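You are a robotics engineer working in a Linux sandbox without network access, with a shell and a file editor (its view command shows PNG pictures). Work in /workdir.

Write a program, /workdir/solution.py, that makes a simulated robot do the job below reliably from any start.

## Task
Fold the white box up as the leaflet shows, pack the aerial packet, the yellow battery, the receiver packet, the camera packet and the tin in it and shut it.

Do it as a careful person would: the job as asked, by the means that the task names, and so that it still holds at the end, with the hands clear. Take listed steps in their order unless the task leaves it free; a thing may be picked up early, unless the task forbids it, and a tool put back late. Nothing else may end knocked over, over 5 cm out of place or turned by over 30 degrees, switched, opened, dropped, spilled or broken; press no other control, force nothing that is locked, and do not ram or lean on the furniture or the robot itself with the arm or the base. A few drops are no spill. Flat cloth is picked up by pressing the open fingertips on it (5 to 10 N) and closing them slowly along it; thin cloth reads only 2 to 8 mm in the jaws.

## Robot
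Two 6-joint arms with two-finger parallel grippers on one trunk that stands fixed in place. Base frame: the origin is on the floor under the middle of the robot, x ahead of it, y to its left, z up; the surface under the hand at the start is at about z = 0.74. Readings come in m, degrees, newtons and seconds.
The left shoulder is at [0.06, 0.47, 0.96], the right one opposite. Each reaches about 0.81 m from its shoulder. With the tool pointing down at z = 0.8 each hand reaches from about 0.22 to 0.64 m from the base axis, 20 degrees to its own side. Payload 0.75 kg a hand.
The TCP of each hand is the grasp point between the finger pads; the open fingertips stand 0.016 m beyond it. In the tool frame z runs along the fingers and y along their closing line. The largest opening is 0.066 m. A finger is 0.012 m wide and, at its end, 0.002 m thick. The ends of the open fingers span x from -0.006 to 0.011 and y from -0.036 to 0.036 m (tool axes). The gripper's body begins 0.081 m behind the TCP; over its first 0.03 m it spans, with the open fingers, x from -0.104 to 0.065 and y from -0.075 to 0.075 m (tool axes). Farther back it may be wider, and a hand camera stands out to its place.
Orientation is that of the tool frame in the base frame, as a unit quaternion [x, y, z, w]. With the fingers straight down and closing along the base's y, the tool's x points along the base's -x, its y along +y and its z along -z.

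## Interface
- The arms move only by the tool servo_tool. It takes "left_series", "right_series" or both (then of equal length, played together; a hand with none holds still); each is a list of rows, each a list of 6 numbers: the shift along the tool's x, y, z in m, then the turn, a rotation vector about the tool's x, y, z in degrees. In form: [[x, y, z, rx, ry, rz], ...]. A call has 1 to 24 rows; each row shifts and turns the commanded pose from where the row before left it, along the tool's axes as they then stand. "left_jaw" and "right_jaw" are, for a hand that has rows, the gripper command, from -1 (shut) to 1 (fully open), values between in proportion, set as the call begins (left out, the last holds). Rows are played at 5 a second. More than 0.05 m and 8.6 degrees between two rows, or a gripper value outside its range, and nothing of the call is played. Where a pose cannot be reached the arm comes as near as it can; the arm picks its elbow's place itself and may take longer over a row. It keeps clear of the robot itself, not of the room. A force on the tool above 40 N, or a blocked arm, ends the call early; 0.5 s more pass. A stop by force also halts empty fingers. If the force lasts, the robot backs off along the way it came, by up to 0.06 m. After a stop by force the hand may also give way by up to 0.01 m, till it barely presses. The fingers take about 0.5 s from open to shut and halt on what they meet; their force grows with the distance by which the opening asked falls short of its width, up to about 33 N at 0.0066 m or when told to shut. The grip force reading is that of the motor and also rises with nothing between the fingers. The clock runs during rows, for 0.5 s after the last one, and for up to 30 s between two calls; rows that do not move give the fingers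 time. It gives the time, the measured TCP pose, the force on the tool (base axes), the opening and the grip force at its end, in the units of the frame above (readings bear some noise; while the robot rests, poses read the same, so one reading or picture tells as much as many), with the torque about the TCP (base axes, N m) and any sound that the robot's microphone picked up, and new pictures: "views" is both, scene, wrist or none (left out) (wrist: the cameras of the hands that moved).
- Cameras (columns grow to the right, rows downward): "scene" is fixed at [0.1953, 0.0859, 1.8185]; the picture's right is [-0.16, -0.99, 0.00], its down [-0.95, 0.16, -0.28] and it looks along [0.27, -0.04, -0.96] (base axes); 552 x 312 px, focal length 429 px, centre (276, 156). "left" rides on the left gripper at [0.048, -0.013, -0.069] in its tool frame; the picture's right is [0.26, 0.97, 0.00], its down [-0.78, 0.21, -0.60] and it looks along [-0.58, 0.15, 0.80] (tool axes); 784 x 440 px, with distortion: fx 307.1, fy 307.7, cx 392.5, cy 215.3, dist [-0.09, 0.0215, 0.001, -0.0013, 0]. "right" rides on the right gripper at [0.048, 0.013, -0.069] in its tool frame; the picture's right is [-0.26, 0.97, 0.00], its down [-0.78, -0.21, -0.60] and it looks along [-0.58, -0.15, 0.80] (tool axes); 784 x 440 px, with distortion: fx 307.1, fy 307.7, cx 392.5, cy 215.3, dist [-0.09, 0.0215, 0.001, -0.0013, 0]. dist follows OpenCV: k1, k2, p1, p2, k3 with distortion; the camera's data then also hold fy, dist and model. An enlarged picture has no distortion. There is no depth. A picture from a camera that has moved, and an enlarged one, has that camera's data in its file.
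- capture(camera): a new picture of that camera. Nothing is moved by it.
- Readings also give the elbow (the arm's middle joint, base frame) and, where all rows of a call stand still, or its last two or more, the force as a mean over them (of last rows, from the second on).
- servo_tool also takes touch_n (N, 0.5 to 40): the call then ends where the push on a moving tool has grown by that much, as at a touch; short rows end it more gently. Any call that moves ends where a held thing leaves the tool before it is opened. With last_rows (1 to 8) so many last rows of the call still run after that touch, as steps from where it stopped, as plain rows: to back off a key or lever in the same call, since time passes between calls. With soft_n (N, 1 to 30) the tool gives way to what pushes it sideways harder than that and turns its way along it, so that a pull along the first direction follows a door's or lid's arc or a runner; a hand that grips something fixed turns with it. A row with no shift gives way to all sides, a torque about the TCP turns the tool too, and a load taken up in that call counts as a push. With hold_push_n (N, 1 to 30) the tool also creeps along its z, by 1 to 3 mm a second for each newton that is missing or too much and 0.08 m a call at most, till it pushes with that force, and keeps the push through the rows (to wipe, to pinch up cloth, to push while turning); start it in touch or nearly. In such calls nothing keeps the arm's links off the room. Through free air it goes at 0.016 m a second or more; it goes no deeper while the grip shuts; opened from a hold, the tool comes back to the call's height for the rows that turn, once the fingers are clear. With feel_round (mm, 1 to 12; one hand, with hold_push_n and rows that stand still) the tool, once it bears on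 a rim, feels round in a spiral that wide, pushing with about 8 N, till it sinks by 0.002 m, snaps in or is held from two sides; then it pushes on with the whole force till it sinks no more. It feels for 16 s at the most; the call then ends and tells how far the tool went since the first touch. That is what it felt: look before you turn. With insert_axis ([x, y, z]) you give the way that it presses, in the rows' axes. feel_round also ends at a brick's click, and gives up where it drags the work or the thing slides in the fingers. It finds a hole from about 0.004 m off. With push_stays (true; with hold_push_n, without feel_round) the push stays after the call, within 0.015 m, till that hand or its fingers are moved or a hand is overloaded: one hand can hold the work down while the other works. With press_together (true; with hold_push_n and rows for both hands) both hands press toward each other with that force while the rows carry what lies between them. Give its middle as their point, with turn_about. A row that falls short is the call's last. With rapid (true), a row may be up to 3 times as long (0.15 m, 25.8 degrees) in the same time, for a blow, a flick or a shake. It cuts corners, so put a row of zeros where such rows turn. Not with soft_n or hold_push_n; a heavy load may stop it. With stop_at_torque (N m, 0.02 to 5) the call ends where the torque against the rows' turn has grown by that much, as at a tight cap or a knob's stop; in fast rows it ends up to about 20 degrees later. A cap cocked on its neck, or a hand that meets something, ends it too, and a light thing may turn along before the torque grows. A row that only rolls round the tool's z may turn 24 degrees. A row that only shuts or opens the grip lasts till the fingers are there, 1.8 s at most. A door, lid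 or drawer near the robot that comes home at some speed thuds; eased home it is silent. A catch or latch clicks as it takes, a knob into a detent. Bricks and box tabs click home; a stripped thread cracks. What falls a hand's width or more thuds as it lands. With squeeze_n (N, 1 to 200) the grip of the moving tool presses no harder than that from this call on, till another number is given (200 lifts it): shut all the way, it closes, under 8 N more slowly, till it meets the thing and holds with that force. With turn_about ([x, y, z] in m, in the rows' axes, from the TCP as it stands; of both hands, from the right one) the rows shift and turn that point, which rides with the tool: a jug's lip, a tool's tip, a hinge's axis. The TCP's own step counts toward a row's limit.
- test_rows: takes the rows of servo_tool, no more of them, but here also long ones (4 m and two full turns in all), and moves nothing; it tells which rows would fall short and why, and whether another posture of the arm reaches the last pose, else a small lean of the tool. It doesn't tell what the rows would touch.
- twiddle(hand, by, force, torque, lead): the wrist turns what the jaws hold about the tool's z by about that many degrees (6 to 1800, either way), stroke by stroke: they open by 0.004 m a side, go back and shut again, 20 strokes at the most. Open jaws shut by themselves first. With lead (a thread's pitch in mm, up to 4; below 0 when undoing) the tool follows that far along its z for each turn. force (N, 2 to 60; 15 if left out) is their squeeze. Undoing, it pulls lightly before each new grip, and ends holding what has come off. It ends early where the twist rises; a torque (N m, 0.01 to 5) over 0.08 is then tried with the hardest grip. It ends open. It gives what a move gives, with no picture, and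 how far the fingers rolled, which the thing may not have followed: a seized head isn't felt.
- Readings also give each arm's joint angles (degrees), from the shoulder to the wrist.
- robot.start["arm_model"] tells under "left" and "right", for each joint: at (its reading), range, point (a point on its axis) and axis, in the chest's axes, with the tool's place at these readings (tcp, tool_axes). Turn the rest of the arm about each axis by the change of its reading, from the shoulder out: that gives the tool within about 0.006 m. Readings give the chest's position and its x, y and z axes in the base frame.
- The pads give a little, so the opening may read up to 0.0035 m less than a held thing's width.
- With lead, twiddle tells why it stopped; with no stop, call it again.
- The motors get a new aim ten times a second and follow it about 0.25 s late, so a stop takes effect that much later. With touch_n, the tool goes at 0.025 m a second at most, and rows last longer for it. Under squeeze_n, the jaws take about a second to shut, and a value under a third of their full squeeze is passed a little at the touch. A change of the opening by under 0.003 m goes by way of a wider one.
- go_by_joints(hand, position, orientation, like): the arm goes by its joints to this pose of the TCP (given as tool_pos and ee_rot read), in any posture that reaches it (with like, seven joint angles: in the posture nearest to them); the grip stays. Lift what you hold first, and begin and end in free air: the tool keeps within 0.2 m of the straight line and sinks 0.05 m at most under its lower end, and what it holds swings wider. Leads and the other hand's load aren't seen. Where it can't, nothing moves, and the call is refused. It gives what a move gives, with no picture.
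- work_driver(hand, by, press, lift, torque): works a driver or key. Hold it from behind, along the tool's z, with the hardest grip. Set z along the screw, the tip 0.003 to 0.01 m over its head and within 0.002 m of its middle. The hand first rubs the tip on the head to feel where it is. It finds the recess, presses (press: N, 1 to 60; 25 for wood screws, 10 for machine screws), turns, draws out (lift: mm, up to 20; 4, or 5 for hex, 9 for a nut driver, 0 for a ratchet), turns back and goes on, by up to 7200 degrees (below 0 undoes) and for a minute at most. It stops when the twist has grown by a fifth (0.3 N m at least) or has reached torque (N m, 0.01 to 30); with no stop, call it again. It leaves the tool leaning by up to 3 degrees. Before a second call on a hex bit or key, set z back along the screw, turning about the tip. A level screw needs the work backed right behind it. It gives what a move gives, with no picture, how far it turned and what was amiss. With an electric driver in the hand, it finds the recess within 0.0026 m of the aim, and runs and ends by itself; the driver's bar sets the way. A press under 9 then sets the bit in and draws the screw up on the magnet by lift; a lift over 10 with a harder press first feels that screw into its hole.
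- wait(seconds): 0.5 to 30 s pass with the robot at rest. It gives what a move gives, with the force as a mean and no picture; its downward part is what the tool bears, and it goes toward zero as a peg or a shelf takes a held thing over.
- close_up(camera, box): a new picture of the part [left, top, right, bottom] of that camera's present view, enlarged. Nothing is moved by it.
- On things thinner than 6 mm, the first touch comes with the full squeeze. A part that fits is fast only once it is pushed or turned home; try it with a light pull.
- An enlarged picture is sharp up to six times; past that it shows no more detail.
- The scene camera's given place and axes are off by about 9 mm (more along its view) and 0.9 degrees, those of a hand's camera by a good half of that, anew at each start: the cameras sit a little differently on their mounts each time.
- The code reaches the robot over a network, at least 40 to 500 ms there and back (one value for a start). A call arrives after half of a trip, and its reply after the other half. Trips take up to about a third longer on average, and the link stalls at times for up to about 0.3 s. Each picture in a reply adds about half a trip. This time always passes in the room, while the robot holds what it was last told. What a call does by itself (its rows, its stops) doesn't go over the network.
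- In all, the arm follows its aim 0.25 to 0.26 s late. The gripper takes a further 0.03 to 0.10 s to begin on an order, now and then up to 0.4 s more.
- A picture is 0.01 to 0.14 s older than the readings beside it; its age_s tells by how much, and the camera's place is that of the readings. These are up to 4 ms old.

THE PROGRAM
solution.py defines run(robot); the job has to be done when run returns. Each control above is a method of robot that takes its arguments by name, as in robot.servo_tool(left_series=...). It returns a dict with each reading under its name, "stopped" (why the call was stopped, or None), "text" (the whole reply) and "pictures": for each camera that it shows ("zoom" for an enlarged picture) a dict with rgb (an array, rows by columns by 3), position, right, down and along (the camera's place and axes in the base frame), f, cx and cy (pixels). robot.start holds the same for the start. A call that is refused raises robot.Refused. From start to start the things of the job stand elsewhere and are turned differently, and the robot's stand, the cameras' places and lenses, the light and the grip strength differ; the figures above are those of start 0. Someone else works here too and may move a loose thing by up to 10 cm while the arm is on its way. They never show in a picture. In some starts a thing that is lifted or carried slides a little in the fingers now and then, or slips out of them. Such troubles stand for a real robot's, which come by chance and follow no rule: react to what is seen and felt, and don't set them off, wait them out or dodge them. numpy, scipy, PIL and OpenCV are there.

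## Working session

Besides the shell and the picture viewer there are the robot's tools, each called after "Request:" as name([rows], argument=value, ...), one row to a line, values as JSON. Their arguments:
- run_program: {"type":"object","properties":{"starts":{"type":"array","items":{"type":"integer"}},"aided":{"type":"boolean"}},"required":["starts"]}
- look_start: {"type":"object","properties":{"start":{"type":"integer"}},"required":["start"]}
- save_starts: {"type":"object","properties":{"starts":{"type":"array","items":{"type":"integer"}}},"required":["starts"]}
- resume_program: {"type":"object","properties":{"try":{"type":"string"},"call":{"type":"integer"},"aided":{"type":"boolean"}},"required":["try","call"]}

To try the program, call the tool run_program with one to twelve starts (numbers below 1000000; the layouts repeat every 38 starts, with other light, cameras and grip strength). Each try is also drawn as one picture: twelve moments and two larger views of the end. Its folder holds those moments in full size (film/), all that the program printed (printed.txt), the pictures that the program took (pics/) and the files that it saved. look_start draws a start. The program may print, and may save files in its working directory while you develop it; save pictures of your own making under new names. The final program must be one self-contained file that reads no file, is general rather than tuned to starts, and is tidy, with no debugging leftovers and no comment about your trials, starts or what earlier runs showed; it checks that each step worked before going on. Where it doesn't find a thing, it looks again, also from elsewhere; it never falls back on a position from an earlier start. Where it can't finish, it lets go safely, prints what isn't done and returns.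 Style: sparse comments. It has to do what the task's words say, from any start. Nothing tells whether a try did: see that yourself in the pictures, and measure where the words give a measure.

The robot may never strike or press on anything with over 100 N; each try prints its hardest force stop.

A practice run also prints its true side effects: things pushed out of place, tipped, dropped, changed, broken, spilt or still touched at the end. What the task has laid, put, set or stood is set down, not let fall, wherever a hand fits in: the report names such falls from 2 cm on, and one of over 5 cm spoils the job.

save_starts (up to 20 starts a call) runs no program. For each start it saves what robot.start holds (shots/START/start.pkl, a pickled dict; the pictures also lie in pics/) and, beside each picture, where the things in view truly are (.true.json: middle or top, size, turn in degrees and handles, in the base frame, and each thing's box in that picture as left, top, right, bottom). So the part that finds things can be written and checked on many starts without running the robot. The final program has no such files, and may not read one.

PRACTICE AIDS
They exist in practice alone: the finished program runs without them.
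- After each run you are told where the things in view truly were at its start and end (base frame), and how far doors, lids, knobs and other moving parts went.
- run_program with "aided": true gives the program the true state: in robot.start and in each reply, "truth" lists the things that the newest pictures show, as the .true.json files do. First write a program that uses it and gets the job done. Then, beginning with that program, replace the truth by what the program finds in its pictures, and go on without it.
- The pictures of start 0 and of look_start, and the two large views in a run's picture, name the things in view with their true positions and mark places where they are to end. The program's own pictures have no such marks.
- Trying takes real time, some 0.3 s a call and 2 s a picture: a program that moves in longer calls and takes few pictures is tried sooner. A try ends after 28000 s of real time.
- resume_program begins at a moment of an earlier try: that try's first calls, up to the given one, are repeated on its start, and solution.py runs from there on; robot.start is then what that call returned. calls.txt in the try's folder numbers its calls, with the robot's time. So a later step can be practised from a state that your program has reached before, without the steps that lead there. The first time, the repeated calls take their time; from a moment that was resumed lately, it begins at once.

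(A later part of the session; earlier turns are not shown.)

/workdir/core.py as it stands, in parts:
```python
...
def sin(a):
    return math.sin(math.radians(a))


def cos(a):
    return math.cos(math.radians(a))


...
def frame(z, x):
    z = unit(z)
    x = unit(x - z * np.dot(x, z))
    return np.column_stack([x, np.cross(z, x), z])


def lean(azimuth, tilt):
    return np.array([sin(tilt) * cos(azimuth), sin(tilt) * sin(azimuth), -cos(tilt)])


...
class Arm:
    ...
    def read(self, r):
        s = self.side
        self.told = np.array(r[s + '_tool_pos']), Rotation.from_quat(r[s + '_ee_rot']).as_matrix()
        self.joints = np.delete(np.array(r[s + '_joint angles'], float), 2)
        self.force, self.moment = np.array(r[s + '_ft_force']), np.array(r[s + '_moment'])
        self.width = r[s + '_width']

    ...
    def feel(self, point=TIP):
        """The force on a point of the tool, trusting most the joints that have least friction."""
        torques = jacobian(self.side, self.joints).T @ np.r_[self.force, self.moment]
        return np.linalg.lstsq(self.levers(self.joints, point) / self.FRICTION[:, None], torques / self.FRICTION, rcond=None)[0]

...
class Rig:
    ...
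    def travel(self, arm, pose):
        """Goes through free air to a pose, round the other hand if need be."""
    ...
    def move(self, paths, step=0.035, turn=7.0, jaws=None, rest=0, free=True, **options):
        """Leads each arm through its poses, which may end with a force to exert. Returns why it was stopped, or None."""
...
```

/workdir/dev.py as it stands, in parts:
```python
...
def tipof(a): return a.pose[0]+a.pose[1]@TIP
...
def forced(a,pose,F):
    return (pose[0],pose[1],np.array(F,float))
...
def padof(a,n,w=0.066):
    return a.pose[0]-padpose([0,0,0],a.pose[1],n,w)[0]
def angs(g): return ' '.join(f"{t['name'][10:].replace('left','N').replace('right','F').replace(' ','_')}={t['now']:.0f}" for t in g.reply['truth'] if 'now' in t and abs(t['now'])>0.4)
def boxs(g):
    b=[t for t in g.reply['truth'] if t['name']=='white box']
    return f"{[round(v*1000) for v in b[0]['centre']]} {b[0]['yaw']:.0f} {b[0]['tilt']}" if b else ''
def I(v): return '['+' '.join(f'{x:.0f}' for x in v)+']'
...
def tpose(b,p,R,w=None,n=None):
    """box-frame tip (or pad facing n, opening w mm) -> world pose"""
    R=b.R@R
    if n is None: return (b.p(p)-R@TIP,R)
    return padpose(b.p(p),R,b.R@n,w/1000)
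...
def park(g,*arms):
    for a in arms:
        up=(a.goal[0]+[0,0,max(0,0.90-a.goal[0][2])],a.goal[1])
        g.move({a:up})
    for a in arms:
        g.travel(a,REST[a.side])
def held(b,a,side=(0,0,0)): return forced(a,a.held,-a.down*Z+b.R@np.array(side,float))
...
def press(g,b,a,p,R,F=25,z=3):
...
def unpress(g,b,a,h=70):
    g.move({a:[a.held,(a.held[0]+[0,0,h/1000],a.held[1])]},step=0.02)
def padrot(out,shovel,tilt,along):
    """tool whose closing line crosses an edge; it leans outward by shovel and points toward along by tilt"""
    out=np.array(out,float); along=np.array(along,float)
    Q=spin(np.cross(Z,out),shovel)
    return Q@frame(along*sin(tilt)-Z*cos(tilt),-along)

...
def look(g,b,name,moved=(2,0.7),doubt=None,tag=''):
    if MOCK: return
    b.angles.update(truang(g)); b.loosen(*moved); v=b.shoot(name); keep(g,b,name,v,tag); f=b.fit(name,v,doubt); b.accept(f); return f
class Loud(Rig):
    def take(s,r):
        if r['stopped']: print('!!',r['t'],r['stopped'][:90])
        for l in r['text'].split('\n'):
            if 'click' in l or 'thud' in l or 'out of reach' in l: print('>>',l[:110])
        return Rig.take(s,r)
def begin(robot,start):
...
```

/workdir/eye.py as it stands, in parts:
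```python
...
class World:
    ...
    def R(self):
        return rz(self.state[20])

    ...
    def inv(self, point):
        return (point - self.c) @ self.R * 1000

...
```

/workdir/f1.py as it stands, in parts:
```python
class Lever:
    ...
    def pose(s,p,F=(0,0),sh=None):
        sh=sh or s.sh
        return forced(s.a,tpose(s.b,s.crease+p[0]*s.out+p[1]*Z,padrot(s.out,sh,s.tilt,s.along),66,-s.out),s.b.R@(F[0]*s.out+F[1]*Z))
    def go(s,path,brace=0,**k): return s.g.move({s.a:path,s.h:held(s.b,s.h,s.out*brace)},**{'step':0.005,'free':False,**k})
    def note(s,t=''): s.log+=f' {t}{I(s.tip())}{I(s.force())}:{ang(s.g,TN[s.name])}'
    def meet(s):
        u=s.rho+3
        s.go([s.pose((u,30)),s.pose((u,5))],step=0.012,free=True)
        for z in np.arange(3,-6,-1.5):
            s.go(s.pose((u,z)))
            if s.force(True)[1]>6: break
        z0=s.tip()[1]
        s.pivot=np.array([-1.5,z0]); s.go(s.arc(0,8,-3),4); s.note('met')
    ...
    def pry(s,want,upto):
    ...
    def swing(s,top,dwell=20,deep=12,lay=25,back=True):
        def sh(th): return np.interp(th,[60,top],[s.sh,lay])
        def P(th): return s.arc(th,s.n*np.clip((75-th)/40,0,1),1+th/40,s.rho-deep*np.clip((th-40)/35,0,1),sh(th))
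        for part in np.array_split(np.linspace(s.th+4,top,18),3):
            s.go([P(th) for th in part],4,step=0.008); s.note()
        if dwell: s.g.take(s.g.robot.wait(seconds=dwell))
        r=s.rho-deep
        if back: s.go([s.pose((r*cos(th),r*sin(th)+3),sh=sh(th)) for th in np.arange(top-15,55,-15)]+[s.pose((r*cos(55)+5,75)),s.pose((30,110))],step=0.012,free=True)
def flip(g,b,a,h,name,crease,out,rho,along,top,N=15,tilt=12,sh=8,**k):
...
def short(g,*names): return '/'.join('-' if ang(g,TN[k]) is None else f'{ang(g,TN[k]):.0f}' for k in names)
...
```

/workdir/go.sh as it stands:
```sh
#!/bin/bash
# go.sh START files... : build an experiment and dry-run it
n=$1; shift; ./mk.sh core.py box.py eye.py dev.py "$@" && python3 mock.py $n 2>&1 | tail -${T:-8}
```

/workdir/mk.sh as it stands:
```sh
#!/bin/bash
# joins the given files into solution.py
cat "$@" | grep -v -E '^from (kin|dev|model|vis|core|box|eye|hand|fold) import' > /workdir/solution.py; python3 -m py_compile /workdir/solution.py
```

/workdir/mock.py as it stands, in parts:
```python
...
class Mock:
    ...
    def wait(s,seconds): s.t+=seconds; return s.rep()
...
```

Request:
resume_program(try="046_start9", call=456, aided=true)

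```text
start 9: the program ran to its end; ended at 903 s after 66 calls; force stops 0; side effects: none; picture: runs/047_start9/film.png
truly, at the start (base frame, m): white box middle [0.406, -0.065, 0.741], turned -5.0 degrees; aerial packet middle [0.555, 0.364, 0.751], turned 133.0 degrees; white box inside top [0.407, -0.064, 0.743], turned -5.0 degrees; yellow battery middle [0.314, -0.41, 0.75], turned 108.0 degrees; receiver packet middle [0.301, 0.372, 0.75], turned -95.0 degrees; camera packet middle [0.367, 0.508, 0.751], turned -70.0 degrees; tin middle [0.48, -0.374, 0.751], turned -159.0 degrees; white box lid flap middle [0.432, 0.236, 0.741], turned to 0.0 degrees (shut 90.0, open 0.0); white box lid middle [0.424, 0.14, 0.741], turned to 0.0 degrees (shut 90.0, open 0.0); white box left lid wing middle [0.309, 0.153, 0.741], turned to 0.0 degrees (shut 90.0, open 0.0); white box right lid wing middle [0.539, 0.134, 0.741], turned to 0.0 degrees (shut 90.0, open 0.0); white box left front ear middle [0.272, -0.162, 0.741], turned to -0.0 degrees (shut 90.0, open 0.0); white box back wall middle [0.415, 0.04, 0.741], turned to -0.0 degrees (shut 90.0, open 0.0); white box front wall middle [0.397, -0.171, 0.741], turned to -0.0 degrees (shut 90.0, open 0.0); white box wall top middle [0.395, -0.198, 0.741], turned to -0.0 degrees (shut 90.0, open 0.0); white box left side middle [0.281, -0.055, 0.741], turned to 0.0 degrees (shut 90.0, open 0.0)
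truly, at the end (base frame, m): white box middle [0.413, -0.055, 0.741], turned -5.0 degrees; aerial packet middle [0.555, 0.364, 0.751], turned 133.0 degrees; yellow battery middle [0.314, -0.41, 0.75], turned 108.0 degrees; receiver packet middle [0.301, 0.372, 0.75], turned -95.0 degrees; camera packet middle [0.367, 0.508, 0.751], turned -70.0 degrees; tin middle [0.48, -0.374, 0.751], turned -159.0 degrees; white box wall top middle [0.406, -0.133, 0.79], turned to 79.2 degrees (shut 90.0, open 0.0); white box front wall middle [0.406, -0.136, 0.766], turned to 89.5 degrees (shut 90.0, open 0.0); white box inner wall middle [0.407, -0.129, 0.767], turned to 99.8 degrees (shut 90.0, open 0.0); white box lid flap middle [0.409, -0.097, 0.791], turned to 100.5 degrees (shut 90.0, open 0.0); white box left side middle [0.311, -0.046, 0.766], turned to 88.4 degrees (shut 90.0, open 0.0); white box lid middle [0.415, -0.022, 0.796], turned to 111.8 degrees (shut 90.0, open 0.0); white box back wall middle [0.421, 0.04, 0.762], turned to 57.2 degrees (shut 90.0, open 0.0); white box right side middle [0.515, -0.063, 0.766], turned to 88.4 degrees (shut 90.0, open 0.0); white box right lid wing middle [0.506, -0.036, 0.78], turned to 108.3 degrees (shut 90.0, open 0.0); white box right back ear middle [0.515, -0.012, 0.766], turned to 172.0 degrees (shut 90.0, open 0.0)
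truly, parts that move: white box lid flap turns from 90 (shut) to 0 (open) degrees: 0 at the start, 0 to 172 on the way, 100.5 at the end; white box lid turns from 90 (shut) to 0 (open) degrees: 0 at the start, -0.1 to 115.6 on the way, 111.8 at the end; white box left lid wing turns from 90 (shut) to 0 (open) degrees: 0 at the start, 0 to 121 on the way, 108.1 at the end; white box right lid wing turns from 90 (shut) to 0 (open) degrees: 0 at the start, 0 to 121.3 on the way, 108.3 at the end; white box left front ear turns from 90 (shut) to 0 (open) degrees: -0 at the start, -0 to -0 on the way, -0 at the end; white box back wall turns from 90 (shut) to 0 (open) degrees: -0 at the start, -0.1 to 68.9 on the way, 57.2 at the end; white box front wall turns from 90 (shut) to 0 (open) degrees: -0 at the start, -0 to 89.5 on the way, 89.5 at the end; white box wall top turns from 90 (shut) to 0 (open) degrees: -0 at the start, -0 to 79.4 on the way, 79.2 at the end
press z=3.4 12:[3 1 18][2 1 18] 17:[3 3 22][3 3 22] 19:[6 4 24][5 3 25]
lid: met[154 1][17 7]:-0.1 0/0/8>14 4/2/6>10 8/5/6>11 12/7/5>11 16/10/5>9 20/12/5>9 24/16/6>11 29/20/5>9 34/30/6>7 38/38/7>9 n=7 r=154 L[2 -4 26] set[161 96][-3 0]:8.5 0/8/104 [404, -60, 741] -4 0
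low [290 14] [1 3] 0/8/104/90/93 [404, -60, 741] -4 0
(8, 10, 125, 48) [264 43] [19 4] 0/21/104/90/93 [405, -63, 741] -5 0
(20, 15, 125, 60) [232 85] [-1 -4] 10/29/104/90/93 [405, -63, 741] -5 0
(30, 22, 120, 70) [201 116] [3 1] 15/40/104/90/93 [405, -63, 741] -5 0
(38, 27, 90, 70) [163 112] [4 3] 22/46/104/90/93 [405, -63, 741] -5 0
(48, 27, 55, 70) [132 90] [4 3] 16/71/104/90/93 [405, -63, 741] -5 0
(60, 24, 35, 70) [115 79] [3 4] 13/88/104/90/93 [405, -63, 741] -5 0
(75, 20, 28, 68) [104 80] [24 17] 17/91/104/91/93 [407, -64, 741] -6 0
(90, 14, 25, 65) [89 73] [25 14] 18/105/101/103/103 [407, -64, 741] -6 0
set [144 48] [0 1] 5/63/101/90/93 [409, -66, 741] -7 0
(70, 15, 30, 65) [111 74] [7 -2] 18/89/101/90/93 [413, -62, 748] -7 5
(90, 22, 30, 60) [77 79] [5 -0] 55/76/101/99/99 [415, -65, 743] -8 1
(90, 35, 34, 55) [67 79] [4 -1] 61/76/101/99/100 [415, -65, 741] -7 0
(90, 45, 38, 50) [57 80] [3 -1] 58/85/101/98/100 [415, -64, 741] -7 0
(90, 55, 48, 45) [45 82] [5 3] 58/91/101/98/99 [415, -63, 741] -6 0
(90, 65, 60, 42) [29 79] [3 1] 59/97/101/98/99 [415, -63, 741] -6 0
(90, 80, 80, 40) [4 69] [3 2] 62/104/101/102/102 [415, -62, 741] -6 0
(90, 90, 90, 40) [-8 62] [9 8] 67/105/101/111/111 [416, -62, 741] -6 0
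(90, 92, 90, 40) [-9 60] [3 9] 68/106/101/114/114 [416, -62, 741] -6 0
up [-8 121] [1 -2] 54/92/101/98/100 [413, -61, 741] -5 0
down [-14 65] [4 12] 54/116/100/114/114 [412, -60, 741] -5 0
up [-9 118] [-1 -3] 57/112/100/111/111 [413, -55, 741] -5 0
end [330 187] [-2 -0] 57/112/100/108/108 [413, -55, 741] -5 0
```

View /workdir/runs/047_start9/film.png

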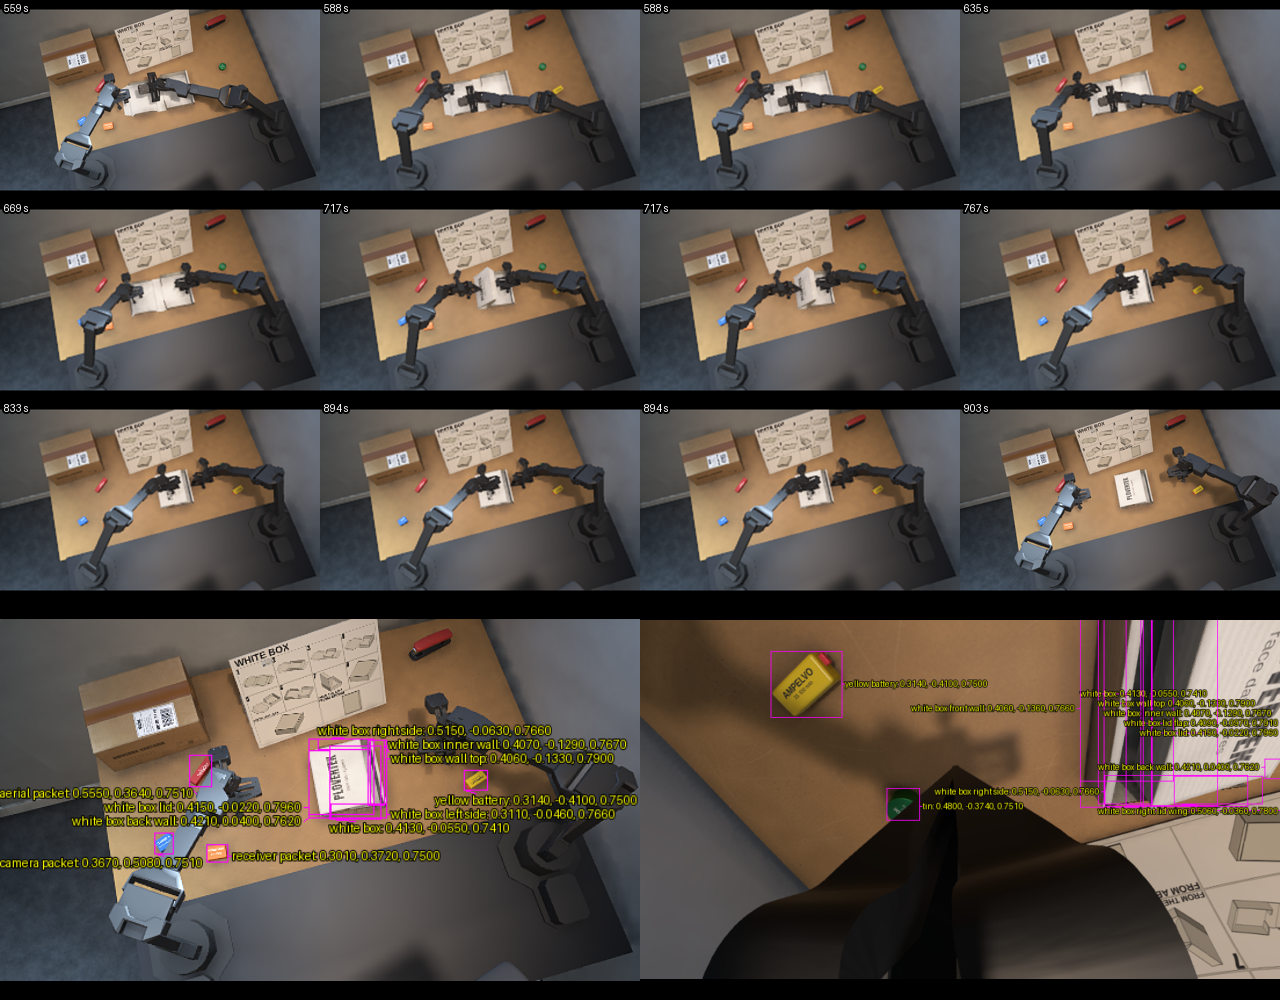

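```bash
cd /workdir; cat runs/047_start9/calls.txt | tail -70 | head -50 | awk '{printf "%s %s %s | ", $1,$2,$4}'
```

```text
453 641.5 go_by_joints | 454 643.9 servo_tool | 455 645.3 servo_tool | 456 647.2 go_by_joints | 457 648.5 go_by_joints | 458 650.3 servo_tool | 459 651.2 servo_tool | 460 652.2 servo_tool | 461 653.0 servo_tool | 462 653.8 servo_tool | 463 654.6 servo_tool | 464 655.8 servo_tool | 465 656.5 servo_tool | 466 657.3 servo_tool | 467 658.5 go_by_joints | 468 659.7 servo_tool | 469 660.9 wait | 470 660.9 capture | 471 663.3 servo_tool | 472 664.3 servo_tool | 473 665.3 servo_tool | 474 666.0 servo_tool | 475 666.8 servo_tool | 476 668.0 servo_tool | 477 669.0 servo_tool | 478 670.2 servo_tool | 479 671.4 servo_tool | 480 672.6 servo_tool | 481 673.8 servo_tool | 482 675.0 servo_tool | 483 676.2 servo_tool | 484 677.4 servo_tool | 485 678.6 servo_tool | 486 679.8 servo_tool | 487 682.0 servo_tool | 488 685.0 servo_tool | 489 686.2 servo_tool | 490 687.6 servo_tool | 491 689.2 servo_tool | 492 691.0 servo_tool | 493 692.4 servo_tool | 494 693.8 servo_tool | 495 694.8 servo_tool | 496 695.8 servo_tool | 497 696.8 servo_tool | 498 717.3 wait | 499 719.5 servo_tool | 500 722.1 servo_tool | 501 724.9 servo_tool | 502 727.1 servo_tool | 
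```

```bash
cd /workdir && cat > e26.py <<'E'
def run(robot):
    g,b=begin(robot,9); L,R=g.arms['left'],g.arms['right']
    RR=frame(lean(90,20),Y)
    g.travel(R,tpose(b,[0,-20,130],RR)); press(g,b,R,[0,-20],RR,25)
    s=Lever(g,b,L,R,'lid',(0,129.6),Y,154.5,X,0)
    g.travel(L,s.pose((160,110))); g.move({L:s.pose((160,60))},jaws={L:1})
    look(g,b,'left',(3,1)); s.meet(); s.pry(10,30); s.swing(70,0,8,15,False); print(s.log,short(g,'back','lid','flap'),boxs(g))
    s.go([s.pose((146*cos(t),146*sin(t)),sh=12) for t in (55,40)]+[s.pose((160,100),sh=12),s.pose((170,150),sh=12)],step=0.02,free=True)
    def P(p,al,F=(0,0),w=0): return forced(L,tpose(b,[0,*p],padrot(Y,al,0,X),w,-Y),b.R@np.r_[0,F])
    def note(t): print(t,I(b.inv(padof(L,-b.R@Y,L.width))[1:]),I((b.R.T@L.feel())[1:]),short(g,'back','lid','flap','near wing','far wing','near back ear','far back ear'),boxs(g))
    g.move({L:[P((310,120),40),P((290,58),62)]},jaws={L:-1},step=0.02); note('low')
    for p,al in (((245,58),62),((215,108),65),((168,138),65),((140,46),62),((141,30),52),((140,6),47),((121,7),47)):
        g.move({L:P(p,al)},step=0.015,free=False); note(p)
    for t in (25,45,65,80,92):
        T=np.interp(t,[10,90],[4,9]); F=np.array([-T*sin(t),T*cos(t)])
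        g.move({L:P((81.6+39*cos(t),1.5+39*sin(t)),np.interp(t,[10,50],[47,60]),F),R:held(b,R,-F[0]*0.6*Y)},step=0.008,free=False); note(t)
    g.take(robot.wait(seconds=20))
    g.move({L:[P((105,28),60),P((140,28),60),P((175,32),62)],R:held(b,R)},step=0.015); note('set')
    unpress(g,b,R,90)
    RB=padrot(-Y,50,0,X)
    g.travel(R,tpose(b,[0,-125,110],RB)); look(g,b,'right',(3,1))
    g.move({R:[tpose(b,[0,-105,36],RB),tpose(b,[0,-84,36],RB)]},step=0.02); R.held=R.goal; R.down=0
    g.move({L:P((175,32),78,w=66)},jaws={L:1},step=0.02)
    for p,al,F in (((120,32),78,0),((100,32),78,4),((83,32),78,10),((83,33),60,10),((83,34),45,10),((83,34),35,10),((83,34),25,10),((83,34),16,10),((83,32),12,8)):
        g.move({L:P(p,al,(-F,-2*(al<50)),66),R:held(b,R,F*0.8*Y)},step=0.008,turn=4,free=False); note((p,al))
    low=L.goal
    for T in (0,4):
        for i in range(T): g.take(robot.wait(seconds=30))
        g.move({L:P((90,34),14,w=66),R:held(b,R)},step=0.01); note('off')
        g.move({L:P((100,100),14,w=66)},step=0.01); note('up')
        if T==0: g.move({L:[P((88,40),14,w=66),P((84,32),12,(-4,-5),66)]},step=0.01,free=False); note('down')
    park(g,L,R); note('end')
E
T=30 ./go.sh 9 f1.py e26.py
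```

```text
  call 37 left ['table']
mock ok: calls 60 time 241 pictures 0
```

Request:
resume_program(try="046_start9", call=456, aided=true)

```text
start 9: the program ran to its end; ended at 893 s after 76 calls; force stops 0; side effects: none; picture: runs/048_start9/film.png
truly, at the start (base frame, m): white box middle [0.406, -0.065, 0.741], turned -5.0 degrees; aerial packet middle [0.555, 0.364, 0.751], turned 133.0 degrees; white box inside top [0.407, -0.064, 0.743], turned -5.0 degrees; yellow battery middle [0.314, -0.41, 0.75], turned 108.0 degrees; receiver packet middle [0.301, 0.372, 0.75], turned -95.0 degrees; camera packet middle [0.367, 0.508, 0.751], turned -70.0 degrees; tin middle [0.48, -0.374, 0.751], turned -159.0 degrees; white box lid flap middle [0.432, 0.236, 0.741], turned to 0.0 degrees (shut 90.0, open 0.0); white box lid middle [0.424, 0.14, 0.741], turned to 0.0 degrees (shut 90.0, open 0.0); white box left lid wing middle [0.309, 0.153, 0.741], turned to 0.0 degrees (shut 90.0, open 0.0); white box right lid wing middle [0.539, 0.134, 0.741], turned to 0.0 degrees (shut 90.0, open 0.0); white box left front ear middle [0.272, -0.162, 0.741], turned to -0.0 degrees (shut 90.0, open 0.0); white box back wall middle [0.415, 0.04, 0.741], turned to -0.0 degrees (shut 90.0, open 0.0); white box front wall middle [0.397, -0.171, 0.741], turned to -0.0 degrees (shut 90.0, open 0.0); white box wall top middle [0.395, -0.198, 0.741], turned to -0.0 degrees (shut 90.0, open 0.0); white box left side middle [0.281, -0.055, 0.741], turned to 0.0 degrees (shut 90.0, open 0.0)
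truly, at the end (base frame, m): white box middle [0.404, -0.062, 0.741], turned -6.0 degrees; aerial packet middle [0.555, 0.364, 0.751], turned 133.0 degrees; white box inside top [0.404, -0.06, 0.743], turned -6.0 degrees; yellow battery middle [0.314, -0.41, 0.75], turned 108.0 degrees; receiver packet middle [0.301, 0.372, 0.75], turned -95.0 degrees; camera packet middle [0.367, 0.508, 0.751], turned -70.0 degrees; tin middle [0.48, -0.374, 0.751], turned -159.0 degrees; white box wall top middle [0.396, -0.14, 0.79], turned to 79.9 degrees (shut 90.0, open 0.0); white box front wall middle [0.395, -0.143, 0.766], turned to 89.5 degrees (shut 90.0, open 0.0); white box inner wall middle [0.396, -0.136, 0.767], turned to 99.2 degrees (shut 90.0, open 0.0); white box lid middle [0.414, 0.033, 0.854], turned to 49.7 degrees (shut 90.0, open 0.0); white box left lid wing middle [0.315, 0.025, 0.854], turned to 89.2 degrees (shut 90.0, open 0.0); white box lid flap middle [0.41, 0.0, 0.921], turned to 103.2 degrees (shut 90.0, open 0.0); white box left side middle [0.302, -0.051, 0.766], turned to 89.3 degrees (shut 90.0, open 0.0); white box right side middle [0.505, -0.072, 0.766], turned to 89.6 degrees (shut 90.0, open 0.0); white box back wall middle [0.414, 0.034, 0.761], turned to 52.0 degrees (shut 90.0, open 0.0)
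truly, parts that move: white box lid flap turns from 90 (shut) to 0 (open) degrees: 0 at the start, 0 to 103.6 on the way, 103.2 at the end; white box lid turns from 90 (shut) to 0 (open) degrees: 0 at the start, -0.1 to 87.4 on the way, 49.7 at the end; white box left lid wing turns from 90 (shut) to 0 (open) degrees: 0 at the start, 0 to 90.2 on the way, 89.2 at the end; white box right lid wing turns from 90 (shut) to 0 (open) degrees: 0 at the start, 0 to 93.3 on the way, 92 at the end; white box left front ear turns from 90 (shut) to 0 (open) degrees: -0 at the start, -0 to -0 on the way, -0 at the end; white box back wall turns from 90 (shut) to 0 (open) degrees: -0 at the start, -0 to 91.6 on the way, 52 at the end; white box front wall turns from 90 (shut) to 0 (open) degrees: -0 at the start, -0 to 90.6 on the way, 89.5 at the end; white box wall top turns from 90 (shut) to 0 (open) degrees: -0 at the start, -0 to 79.9 on the way, 79.9 at the end
press z=4.5 12:[6 5 18][6 5 16] 17:[8 8 21][8 8 19] 20:[8 9 26][7 8 24]
lid: met[153 0][15 8]:-0.1 -0/-0/8>13 3/2/6>11 8/5/6>10 11/7/6>10 16/9/6>9 19/12/6>10 24/14/6>10 28/18/6>10 33/29/6>8 n=6 r=154 L[3 -2 25] [101 115][9 4]:47.9 [74 134][10 7]:60.9 [44 148][3 1]:72.4 0/72/104 [403, -59, 741] -4 0
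low [292 61] [-0 1] 0/30/104/90/-/84/90 [403, -60, 741] -4 0
(245, 58) [244 58] [2 2] -/31/104/90/93/84/90 [403, -60, 741] -4 0
(215, 108) [214 105] [1 -4] -/45/104/90/93/84/89 [402, -60, 741] -4 0
(168, 138) [169 135] [0 -3] 10/63/104/90/93/-/89 [402, -60, 741] -4 0
(140, 46) [141 49] [5 3] 4/72/104/90/93/-/89 [402, -60, 741] -4 0
(141, 30) [139 31] [2 -2] 7/68/-/90/93/84/89 [402, -60, 741] -4 0
(140, 6) [138 7] [4 4] 7/71/-/90/93/84/89 [402, -60, 741] -4 0
(121, 7) [129 4] [14 6] 5/78/-/90/93/84/89 [402, -60, 741] -4 0
25 [125 17] [13 -2] 21/57/-/90/93/84/89 [403, -61, 741] -4 0
45 [109 39] [7 3] 52/38/-/90/93/86/89 [403, -62, 741] -4 0
65 [92 49] [5 2] 76/39/-/90/93/88/89 [403, -62, 741] -4 0
80 [80 51] [8 5] 90/39/104/-/93/90/90 [403, -62, 741] -4 0
92 [78 51] [24 13] 91/46/104/-/93/114/114 [403, -62, 741] -4 0
set [173 31] [-2 -4] 51/40/-/90/93/86/90 [404, -63, 741] -5 0
((120, 32), 78) [119 35] [3 3] 55/42/-/90/93/86/90 [404, -62, 742] -5 0
((100, 32), 78) [97 37] [5 2] 73/42/-/90/93/88/90 [403, -60, 741] -5 0
((83, 32), 78) [83 39] [16 4] 90/42/103/90/-/90/91 [405, -63, 742] -5 0
((83, 33), 60) [82 38] [13 -3] 91/42/103/90/-/92/92 [405, -64, 742] -5 0
((83, 34), 45) [81 37] [14 1] 91/53/103/-/93/93/93 [405, -64, 742] -5 0
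((83, 34), 35) [81 38] [16 4] 91/64/103/-/93/95/96 [406, -64, 742] -6 0
((83, 34), 25) [81 38] [17 5] 91/74/103/-/93/99/99 [407, -64, 742] -6 0
((83, 34), 16) [81 37] [17 3] 91/83/103/-/93/104/104 [407, -65, 742] -6 0
((83, 32), 12) [80 38] [18 4] 91/87/103/-/93/106/106 [407, -65, 742] -6 0
off [88 40] [-5 -1] 87/87/103/-/93/89/90 [405, -60, 741] -6 0
up [101 97] [-0 -3] 75/58/103/90/93/-/88 [407, -62, 741] -6 0
down [81 49] [16 18] 91/78/103/-/93/92/93 [408, -64, 741] -6 0
off [83 50] [-6 5] 86/80/103/-/93/89/89 [409, -65, 741] -6 0
up [106 84] [-0 -2] 78/59/103/-/92/89/89 [404, -63, 741] -6 0
end [364 188] [-3 0] -/50/103/89/-/87/- [404, -62, 741] -6 0
```

```bash
cd /workdir; tail -22 runs/048_start9/calls.txt | awk '{printf "%s %s %s | ", $1,$2,$4}'
cat > e27.py <<'E'
def run(robot):
    g,b=begin(robot,9); L,R=g.arms['left'],g.arms['right']
    def note(t): print(t,I(b.inv(tipof(R))),I(b.R.T@R.feel()),I((b.R.T@L.feel())[1:]),short(g,'back','lid','flap','near wing','far wing','near back ear','far back ear'),boxs(g))
    g.move({L:(L.goal[0]+b.R@[0,0.006,-0.002],L.goal[1])},free=False); note('off')
    RB=padrot(-Y,45,0,X)
    g.move({R:[tpose(b,[0,-105,38],RB),tpose(b,[0,-105,80],RB),tpose(b,[0,-58,80],RB)]},step=0.02)
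    for z,F in ((58,0),(51,0),(51,6),(51,14),(51,22)):
        g.move({R:forced(R,tpose(b,[0,-58,z],RB),-F*Z)},step=0.005,free=False); note((z,F))
    g.move({L:(L.goal[0]+b.R@[0,0.02,0.06],L.goal[1])},step=0.01); note('L up')
    g.take(robot.wait(seconds=30)); note('wait')
    for z in (52,56,62,70,85,120):
        g.move({R:tpose(b,[0,-58,z],RB)},step=0.005,free=False); note(z)
    park(g,L,R); note('end')
E
./mk.sh core.py box.py eye.py dev.py f1.py e27.py
```

```text
511 743.1 servo_tool | 512 744.5 servo_tool | 513 745.7 servo_tool | 514 747.7 servo_tool | 515 749.1 servo_tool | 516 750.5 servo_tool | 517 751.6 servo_tool | 518 752.8 servo_tool | 519 753.7 servo_tool | 520 755.0 servo_tool | 521 757.6 servo_tool | 522 760.4 servo_tool | 523 791.0 wait | 524 821.5 wait | 525 852.1 wait | 526 882.7 wait | 527 883.9 servo_tool | 528 886.5 servo_tool | 529 887.4 servo_tool | 530 889.2 servo_tool | 531 891.1 go_by_joints | 532 893.3 go_by_joints | 
```

Request:
resume_program(try="048_start9", call=519, aided=true)

```text
start 9: the program ran to its end; ended at 810 s after 19 calls; force stops 0; side effects: none; picture: runs/049_start9/film.png
truly, at the start (base frame, m): white box middle [0.406, -0.065, 0.741], turned -5.0 degrees; aerial packet middle [0.555, 0.364, 0.751], turned 133.0 degrees; white box inside top [0.407, -0.064, 0.743], turned -5.0 degrees; yellow battery middle [0.314, -0.41, 0.75], turned 108.0 degrees; receiver packet middle [0.301, 0.372, 0.75], turned -95.0 degrees; camera packet middle [0.367, 0.508, 0.751], turned -70.0 degrees; tin middle [0.48, -0.374, 0.751], turned -159.0 degrees; white box lid flap middle [0.432, 0.236, 0.741], turned to 0.0 degrees (shut 90.0, open 0.0); white box lid middle [0.424, 0.14, 0.741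], turned to 0.0 degrees (shut 90.0, open 0.0); white box left lid wing middle [0.309, 0.153, 0.741], turned to 0.0 degrees (shut 90.0, open 0.0); white box right lid wing middle [0.539, 0.134, 0.741], turned to 0.0 degrees (shut 90.0, open 0.0); white box left front ear middle [0.272, -0.162, 0.741], turned to -0.0 degrees (shut 90.0, open 0.0); white box back wall middle [0.415, 0.04, 0.741], turned to -0.0 degrees (shut 90.0, open 0.0); white box front wall middle [0.397, -0.171, 0.741], turned to -0.0 degrees (shut 90.0, open 0.0); white box wall top middle [0.395, -0.198, 0.741], turned to -0.0 degrees (shut 90.0, open 0.0); white box left side middle [0.281, -0.055, 0.741], turned to 0.0 degrees (shut 90.0, open 0.0)
truly, at the end (base frame, m): white box middle [0.398, -0.076, 0.741], turned -6.0 degrees; aerial packet middle [0.555, 0.364, 0.751], turned 133.0 degrees; white box inside top [0.398, -0.074, 0.743], turned -6.0 degrees; yellow battery middle [0.314, -0.41, 0.75], turned 108.0 degrees; receiver packet middle [0.301, 0.372, 0.75], turned -95.0 degrees; camera packet middle [0.367, 0.508, 0.751], turned -70.0 degrees; tin middle [0.48, -0.374, 0.751], turned -159.0 degrees; white box wall top middle [0.39, -0.154, 0.79], turned to 79.5 degrees (shut 90.0, open 0.0); white box front wall middle [0.39, -0.157, 0.766], turned to 89.5 degrees (shut 90.0, open 0.0); white box inner wall middle [0.391, -0.15, 0.767], turned to 99.5 degrees (shut 90.0, open 0.0); white box lid flap middle [0.402, -0.038, 0.912], turned to 103.3 degrees (shut 90.0, open 0.0); white box left side middle [0.297, -0.066, 0.766], turned to 89.5 degrees (shut 90.0, open 0.0); white box left lid wing middle [0.308, -0.003, 0.848], turned to 90.1 degrees (shut 90.0, open 0.0);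 white box lid middle [0.406, 0.006, 0.852], turned to 57.5 degrees (shut 90.0, open 0.0); white box right side middle [0.499, -0.086, 0.766], turned to 89.5 degrees (shut 90.0, open 0.0); white box right lid wing middle [0.5, -0.022, 0.848], turned to 91.8 degrees (shut 90.0, open 0.0)
truly, parts that move: white box lid flap turns from 90 (shut) to 0 (open) degrees: 0 at the start, 0 to 103.7 on the way, 103.3 at the end; white box lid turns from 90 (shut) to 0 (open) degrees: 0 at the start, -0.1 to 92.4 on the way, 57.5 at the end; white box left lid wing turns from 90 (shut) to 0 (open) degrees: 0 at the start, 0 to 90.2 on the way, 90.1 at the end; white box right lid wing turns from 90 (shut) to 0 (open) degrees: 0 at the start, 0 to 93.3 on the way, 91.8 at the end; white box left front ear turns from 90 (shut) to 0 (open) degrees: -0 at the start, -0 to -0 on the way, -0 at the end; white box back wall turns from 90 (shut) to 0 (open) degrees: -0 at the start, -0 to 91.6 on the way, 53.8 at the end; white box front wall turns from 90 (shut) to 0 (open) degrees: -0 at the start, -0 to 89.5 on the way, 89.5 at the end; white box wall top turns from 90 (shut) to 0 (open) degrees: -0 at the start, -0 to 79.5 on the way, 79.5 at the end
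off [-1 -81 37] [1 -7 1] [1 -2] 91/87/103/90/93/106/106 [405, -63, 742] -6 0
(58, 0) [1 -57 59] [-2 -3 3] [-3 -1] 90/86/103/90/93/91/91 [401, -72, 742] -5 0
(51, 0) [1 -56 52] [1 0 3] [-3 -2] 90/89/103/90/93/90/91 [401, -72, 742] -5 0
(51, 6) [-1 -59 46] [0 1 3] [-3 -1] 90/92/103/90/93/90/90 [398, -74, 741] -5 0
(51, 14) [-2 -60 45] [2 4 11] [-3 -2] 91/92/103/90/93/90/90 [398, -75, 741] -5 0
(51, 22) [-2 -61 44] [2 8 22] [-4 -1] 91/92/104/90/93/90/91 [398, -75, 741] -5 0
L up [-1 -61 45] [2 7 19] [-6 -1] 91/92/104/90/93/91/91 [398, -75, 741] -5 0
wait [-2 -62 44] [1 4 22] [-1 1] 91/92/104/90/92/91/91 [398, -76, 741] -5 0
52 [-2 -60 48] [-0 -0 -3] [-1 -1] 90/92/103/90/92/90/90 [398, -76, 741] -5 0
56 [-1 -59 52] [-0 -0 -2] [-1 -1] 89/91/103/90/92/90/90 [398, -76, 741] -5 0
62 [-0 -59 59] [1 1 -3] [-1 -1] 87/90/103/90/92/89/90 [398, -76, 741] -5 0
70 [0 -59 67] [2 2 -4] [-1 -0] 87/86/103/90/92/89/89 [398, -76, 741] -5 0
85 [2 -58 84] [-0 1 -3] [-1 -0] 86/80/103/90/92/89/89 [398, -76, 741] -5 0
120 [2 -58 119] [0 -0 -3] [-2 -1] 84/69/103/90/92/89/89 [398, -76, 741] -6 0
end [-31 -207 184] [0 -0 -2] [-3 0] 54/58/103/90/92/87/- [398, -76, 741] -6 0
```

```bash
cd /workdir
python3 - <<'E'
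s=open('f1.py').read()
s=s.replace("""    def meet(s):
        u=s.rho+3
        s.go([s.pose((u,30)),s.pose((u,5))],step=0.012,free=True)""","""    def meet(s,far=0):
        u=s.rho+3
        s.go([s.pose((u+far,30)),s.pose((u+far,7)),s.pose((u,5))],step=0.012,free=True)""")
open('f1.py','w').write(s)
E
cat > f2.py <<'E'
def raise_lid(g,b):
    L,R=g.arms['left'],g.arms['right']
    RR=frame(lean(90,20),Y)
    g.travel(R,tpose(b,[0,-20,130],RR)); press(g,b,R,[0,-20],RR,25)
    s=Lever(g,b,L,R,'lid',(0,129.6),Y,154.5,X,0)
    g.travel(L,s.pose((190,110))); g.move({L:s.pose((190,60))},jaws={L:1})
    look(g,b,'left',(3,1)); s.meet(30); s.pry(10,30); s.swing(70,0,8,15,False); print(s.log,short(g,'back','lid','flap'),boxs(g))
    s.go([s.pose((146*cos(t),146*sin(t)),sh=12) for t in (55,40)]+[s.pose((165,100),sh=12),s.pose((175,160),sh=12)],step=0.02,free=True)
    g.move({L:[LP(g,b,(320,120),40),LP(g,b,(290,58),62)]},jaws={L:-1},step=0.02)
    g.move({L:[LP(g,b,p,al) for p,al in (((245,58),62),((215,108),65),((168,138),65),((140,46),62),((141,30),52),((140,6),47),((121,7),47))]},step=0.015,free=False); lnote(g,b,'wedge')
    for t in (25,45,60): backpush(g,b,t,0.6); lnote(g,b,t)
    g.move({L:[LP(g,b,(125,18),54),LP(g,b,(150,20),54)],R:held(b,R)},step=0.015); lnote(g,b,'set')
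    unpress(g,b,R,90); park(g,R)
def LP(g,b,p,al,F=(0,0),w=0): return forced(None,tpose(b,[0,*p],padrot(Y,al,0,X),w,-Y),b.R@np.r_[0,F])
def RP(g,b,p,al,F=(0,0)): return forced(None,tpose(b,[0,*p],padrot(-Y,al,0,X)),b.R@np.r_[0,F])
def lnote(g,b,t):
    L,R=g.arms['left'],g.arms['right']
    print(t,I(b.inv(padof(L,-b.R@Y,L.width))[1:]),I((b.R.T@L.feel())[1:]),I(b.inv(tipof(R))[1:]),I((b.R.T@R.feel())[1:]),short(g,'back','lid','flap'),boxs(g))
def backpush(g,b,t,share):
    L,R=g.arms['left'],g.arms['right']
    T=np.interp(t,[10,90],[4,5]); F=np.array([-T*sin(t),0.5*T*cos(t)])
    g.move({L:LP(g,b,(81.6+37*cos(t),1.5+37*sin(t)),np.interp(t,[10,50],[47,60]),F),R:held(b,R,-F[0]*share*Y)},step=0.008,free=False)
def shut(g,b):
    L,R=g.arms['left'],g.arms['right']
    g.travel(R,RP(g,b,(-125,110),50)); look(g,b,'right',(3,1))
    g.move({R:[RP(g,b,(-105,36),50),RP(g,b,(-84,36),50)]},step=0.02); R.held=R.goal; R.down=0
    for t in (30,50,70,88): backpush(g,b,t,0.8)
    lnote(g,b,'back up'); g.take(g.robot.wait(seconds=15))
    g.move({L:[LP(g,b,(105,26),60),LP(g,b,(140,28),60),LP(g,b,(175,32),62)],R:held(b,R)},step=0.015); lnote(g,b,'set')
    g.move({L:LP(g,b,(175,31),78,w=66)},jaws={L:1},step=0.02)
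    for p,al,F in (((120,30),78,0),((100,30),78,3),((83,31),78,6),((83,33),55,6),((83,34),33,6)):
        g.move({L:LP(g,b,p,al,(-F,-2*(al<50)),66),R:held(b,R,F*0.8*Y)},step=0.008,turn=4,free=False)
    lnote(g,b,'hooked')
    g.move({L:LP(g,b,(87,35),33,(0,-2),66),R:held(b,R)},step=0.004,free=False); lnote(g,b,'eased')
    g.move({R:[RP(g,b,(-125,40),50),RP(g,b,(-125,90),12)]},step=0.02)
    for p,al,F in (((-98,86),12,0),((-89,76),14,2),((-80,66),17,4),((-70,56),20,5)):
        g.move({R:RP(g,b,p,al,(F,0)),L:LP(g,b,(85,35),33,(-0.8*F,-2),66)},step=0.005,free=False); lnote(g,b,p)
    for al in (25,19):
        g.move({R:RP(g,b,(-70,56),26,(4,0)),L:LP(g,b,(84,34),al,(-4,-5),66)},step=0.005,turn=3,free=False); lnote(g,b,al)
    g.move({R:[RP(g,b,(-95,62),35),RP(g,b,(-95,100),40)],L:LP(g,b,(86,34),19,(0,-4),66)},step=0.015); lnote(g,b,'out')
    g.move({R:[RP(g,b,(-55,95),40),RP(g,b,(-55,52),40,(0,-4)),RP(g,b,(-55,47),40,(0,-12))]},step=0.008,free=False); lnote(g,b,'pressed')
    g.move({L:[LP(g,b,(95,45),19,w=66),LP(g,b,(100,110),19,w=66)]},step=0.015)
    g.move({R:[RP(g,b,(-55,55),40),RP(g,b,(-55,120),40)]},step=0.01); lnote(g,b,'free')
    park(g,L,R); g.take(g.robot.wait(seconds=30)); lnote(g,b,'end'); print(angs(g))
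E
cat > e28.py <<'E'
def run(robot):
    g,b=begin(robot,9); L,R=g.arms['left'],g.arms['right']
    RR=frame(lean(65,42),-Y)
    g.travel(R,tpose(b,[0,190,130],RR)); press(g,b,R,[-10,215],RR,26)
    flip(g,b,L,R,'flap',(25,282.6),Y,40.2,X,100,N=18,tilt=5,sh=14,dwell=0,deep=10,lay=20)
    park(g,L); unpress(g,b,R); park(g,R)
    raise_lid(g,b); shut(g,b)
E
T=30 ./go.sh 9 f1.py f2.py e28.py | grep -v "right \['table'\]"
```

```text
  call 59 left ['table']
  call 60 left ['table']
mock ok: calls 83 time 199 pictures 0
```

Request:
resume_program(try="045_start9", call=397, aided=true)

```text
start 9: the program ran to its end; ended at 786 s after 133 calls; force stops 0; side effects: none; picture: runs/050_start9/film.png
truly, at the start (base frame, m): white box middle [0.406, -0.065, 0.741], turned -5.0 degrees; aerial packet middle [0.555, 0.364, 0.751], turned 133.0 degrees; white box inside top [0.407, -0.064, 0.743], turned -5.0 degrees; yellow battery middle [0.314, -0.41, 0.75], turned 108.0 degrees; receiver packet middle [0.301, 0.372, 0.75], turned -95.0 degrees; camera packet middle [0.367, 0.508, 0.751], turned -70.0 degrees; tin middle [0.48, -0.374, 0.751], turned -159.0 degrees; white box lid flap middle [0.432, 0.236, 0.741], turned to 0.0 degrees (shut 90.0, open 0.0); white box lid middle [0.424, 0.14, 0.741], turned to 0.0 degrees (shut 90.0, open 0.0); white box left lid wing middle [0.309, 0.153, 0.741], turned to 0.0 degrees (shut 90.0, open 0.0); white box right lid wing middle [0.539, 0.134, 0.741], turned to 0.0 degrees (shut 90.0, open 0.0); white box left front ear middle [0.272, -0.162, 0.741], turned to -0.0 degrees (shut 90.0, open 0.0); white box back wall middle [0.415, 0.04, 0.741], turned to -0.0 degrees (shut 90.0, open 0.0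); white box front wall middle [0.397, -0.171, 0.741], turned to -0.0 degrees (shut 90.0, open 0.0); white box wall top middle [0.395, -0.198, 0.741], turned to -0.0 degrees (shut 90.0, open 0.0); white box left side middle [0.281, -0.055, 0.741], turned to 0.0 degrees (shut 90.0, open 0.0)
truly, at the end (base frame, m): white box middle [0.41, -0.072, 0.741], turned -5.0 degrees; aerial packet middle [0.555, 0.364, 0.751], turned 133.0 degrees; white box inside top [0.41, -0.07, 0.743], turned -5.0 degrees; yellow battery middle [0.314, -0.41, 0.75], turned 108.0 degrees; receiver packet middle [0.301, 0.372, 0.75], turned -95.0 degrees; camera packet middle [0.367, 0.508, 0.751], turned -70.0 degrees; tin middle [0.48, -0.374, 0.751], turned -159.0 degrees; white box wall top middle [0.403, -0.15, 0.79], turned to 85.6 degrees (shut 90.0, open 0.0); white box front wall middle [0.403, -0.154, 0.766], turned to 89.4 degrees (shut 90.0, open 0.0); white box inner wall middle [0.403, -0.146, 0.766], turned to 93.6 degrees (shut 90.0, open 0.0); white box lid middle [0.418, 0.03, 0.853], turned to 49.9 degrees (shut 90.0, open 0.0); white box lid flap middle [0.416, 0.009, 0.946], turned to 22.6 degrees (shut 90.0, open 0.0); white box left lid wing middle [0.32, 0.02, 0.854], turned to 90.2 degrees (shut 90.0, open 0.0); white box left side middle [0.308, -0.063, 0.766], turned to 89.0 degrees (shut 90.0, open 0.0); white box right side middle [0.511, -0.081, 0.766], turned to 89.0 degrees (shut 90.0, open 0.0); white box back wall middle [0.418, 0.025, 0.76], turned to 48.4 degrees (shut 90.0, open 0.0)
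truly, parts that move: white box lid flap turns from 90 (shut) to 0 (open) degrees: 0 at the start, -5 to 109.9 on the way, 22.6 at the end; white box lid turns from 90 (shut) to 0 (open) degrees: 0 at the start, 0 to 89.1 on the way, 49.9 at the end; white box left lid wing turns from 90 (shut) to 0 (open) degrees: 0 at the start, 0 to 90.3 on the way, 90.2 at the end; white box right lid wing turns from 90 (shut) to 0 (open) degrees: 0 at the start, 0 to 93.4 on the way, 93.2 at the end; white box left front ear turns from 90 (shut) to 0 (open) degrees: -0 at the start, -0 to -0 on the way, -0 at the end; white box back wall turns from 90 (shut) to 0 (open) degrees: -0 at the start, -0.1 to 90.5 on the way, 48.4 at the end; white box front wall turns from 90 (shut) to 0 (open) degrees: -0 at the start, -0 to 90.5 on the way, 89.4 at the end; white box wall top turns from 90 (shut) to 0 (open) degrees: -0 at the start, -0 to 85.6 on the way, 85.6 at the end
press z=6.3 12:[2 2 17][3 3 16] 19:[4 8 21][5 10 20] 22:[10 17 24][10 16 24] 24:[8 15 26][9 16 25]
flap: met[40 1][14 5]:0.1 -0/0/8>13 1/2/11>18 2/2/11>15 2/2/13>17 3/4/13>18 8/8/13>18 13/14/13>13 16/16/16>17 17/17/17>19 21/22/16>15 n=16 r=40 L[1 -12 32] set[47 16][-2 -2]:6.2 [402, -62, 742] -4 0
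 met[38 1][15 5]:6.0 -0/6/8>14 2/8/6>9 5/11/6>8 9/15/7>8 11/18/8>8 17/22/10>8 18/24/11>11 21/27/10>9 n=10 r=39 L[1 -8 30] [22 28][9 1]:54.9 [5 32][7 2]:82.1 [-7 31][3 2]:104.7 | set 51.9 [402, -62, 742] -4 0
press z=4.2 12:[7 7 16][7 6 15] 18:[9 9 22][8 9 21] 21:[7 7 22][8 8 19] 23:[9 11 25][8 10 24]
lid: met[155 1][16 7]:-0.0 0/0/8>13 4/3/6>11 8/5/6>9 12/8/6>10 16/10/6>11 20/12/5>9 24/15/6>10 29/21/6>12 33/27/5>7 n=5 r=155 L[6 2 27] [97 111][6 -0]:37.9 [71 130][5 -0]:49.0 [43 140][0 -1]:57.6 13/58/52 [402, -61, 741] -4 0
wedge [127 7] [13 6] [-25 4] [3 26] 7/75/51 [401, -62, 741] -4 0
25 [124 16] [14 3] [-26 3] [-4 29] 19/59/51 [401, -63, 741] -4 0
45 [112 35] [12 7] [-26 3] [-2 30] 46/36/51 [401, -63, 741] -4 0
60 [99 45] [7 5] [-26 4] [-4 32] 66/36/51 [401, -64, 741] -5 0
set [148 21] [-2 -5] [-26 4] [-0 31] 27/36/51 [401, -64, 741] -5 0
back up [85 41] [10 3] [-85 36] [-8 3] 39/33/- [408, -56, 763] -5 15
set [175 31] [-2 -4] [-84 35] [-0 1] 25/34/51 [407, -61, 741] -6 0
hooked [83 34] [11 2] [-84 36] [-8 1] 90/69/51 [407, -63, 742] -6 0
eased [86 36] [-4 0] [-84 36] [-2 1] 89/69/51 [406, -61, 741] -5 0
(-98, 86) [85 37] [3 4] [-99 86] [-3 -2] 89/67/53 [408, -65, 741] -5 0
(-89, 76) [85 37] [6 5] [-91 77] [-4 2] 89/66/72 [408, -65, 741] -5 0
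(-80, 66) [83 38] [5 5] [-78 69] [-2 1] 89/66/94 [409, -66, 741] -4 0
(-70, 56) [82 38] [6 3] [-67 60] [-3 2] 87/71/107 [409, -65, 741] -4 0
25 [79 41] [8 12] [-71 53] [-1 -6] 90/70/110 [409, -68, 741] -5 0
19 [79 46] [11 18] [-74 51] [-4 -4] 90/71/110 [411, -70, 741] -5 0
out [85 42] [-3 3] [-96 99] [3 -4] 87/79/61 [410, -70, 741] -5 0
pressed [86 42] [-3 0] [-54 54] [-3 21] 90/89/5 [411, -68, 741] -5 0
free [98 112] [-1 -1] [-54 121] [0 -3] 84/69/16 [411, -70, 741] -5 0
end [364 190] [-1 -1] [-208 190] [1 1] 48/50/23 [410, -72, 741] -5 0
wall_top=86 front_wall=89 inner_wall=94 lid=50 lid_flap=23 N_lid_wing=90 N_side=89 F_side=89 back_wall=48 N_back_ear=86
```

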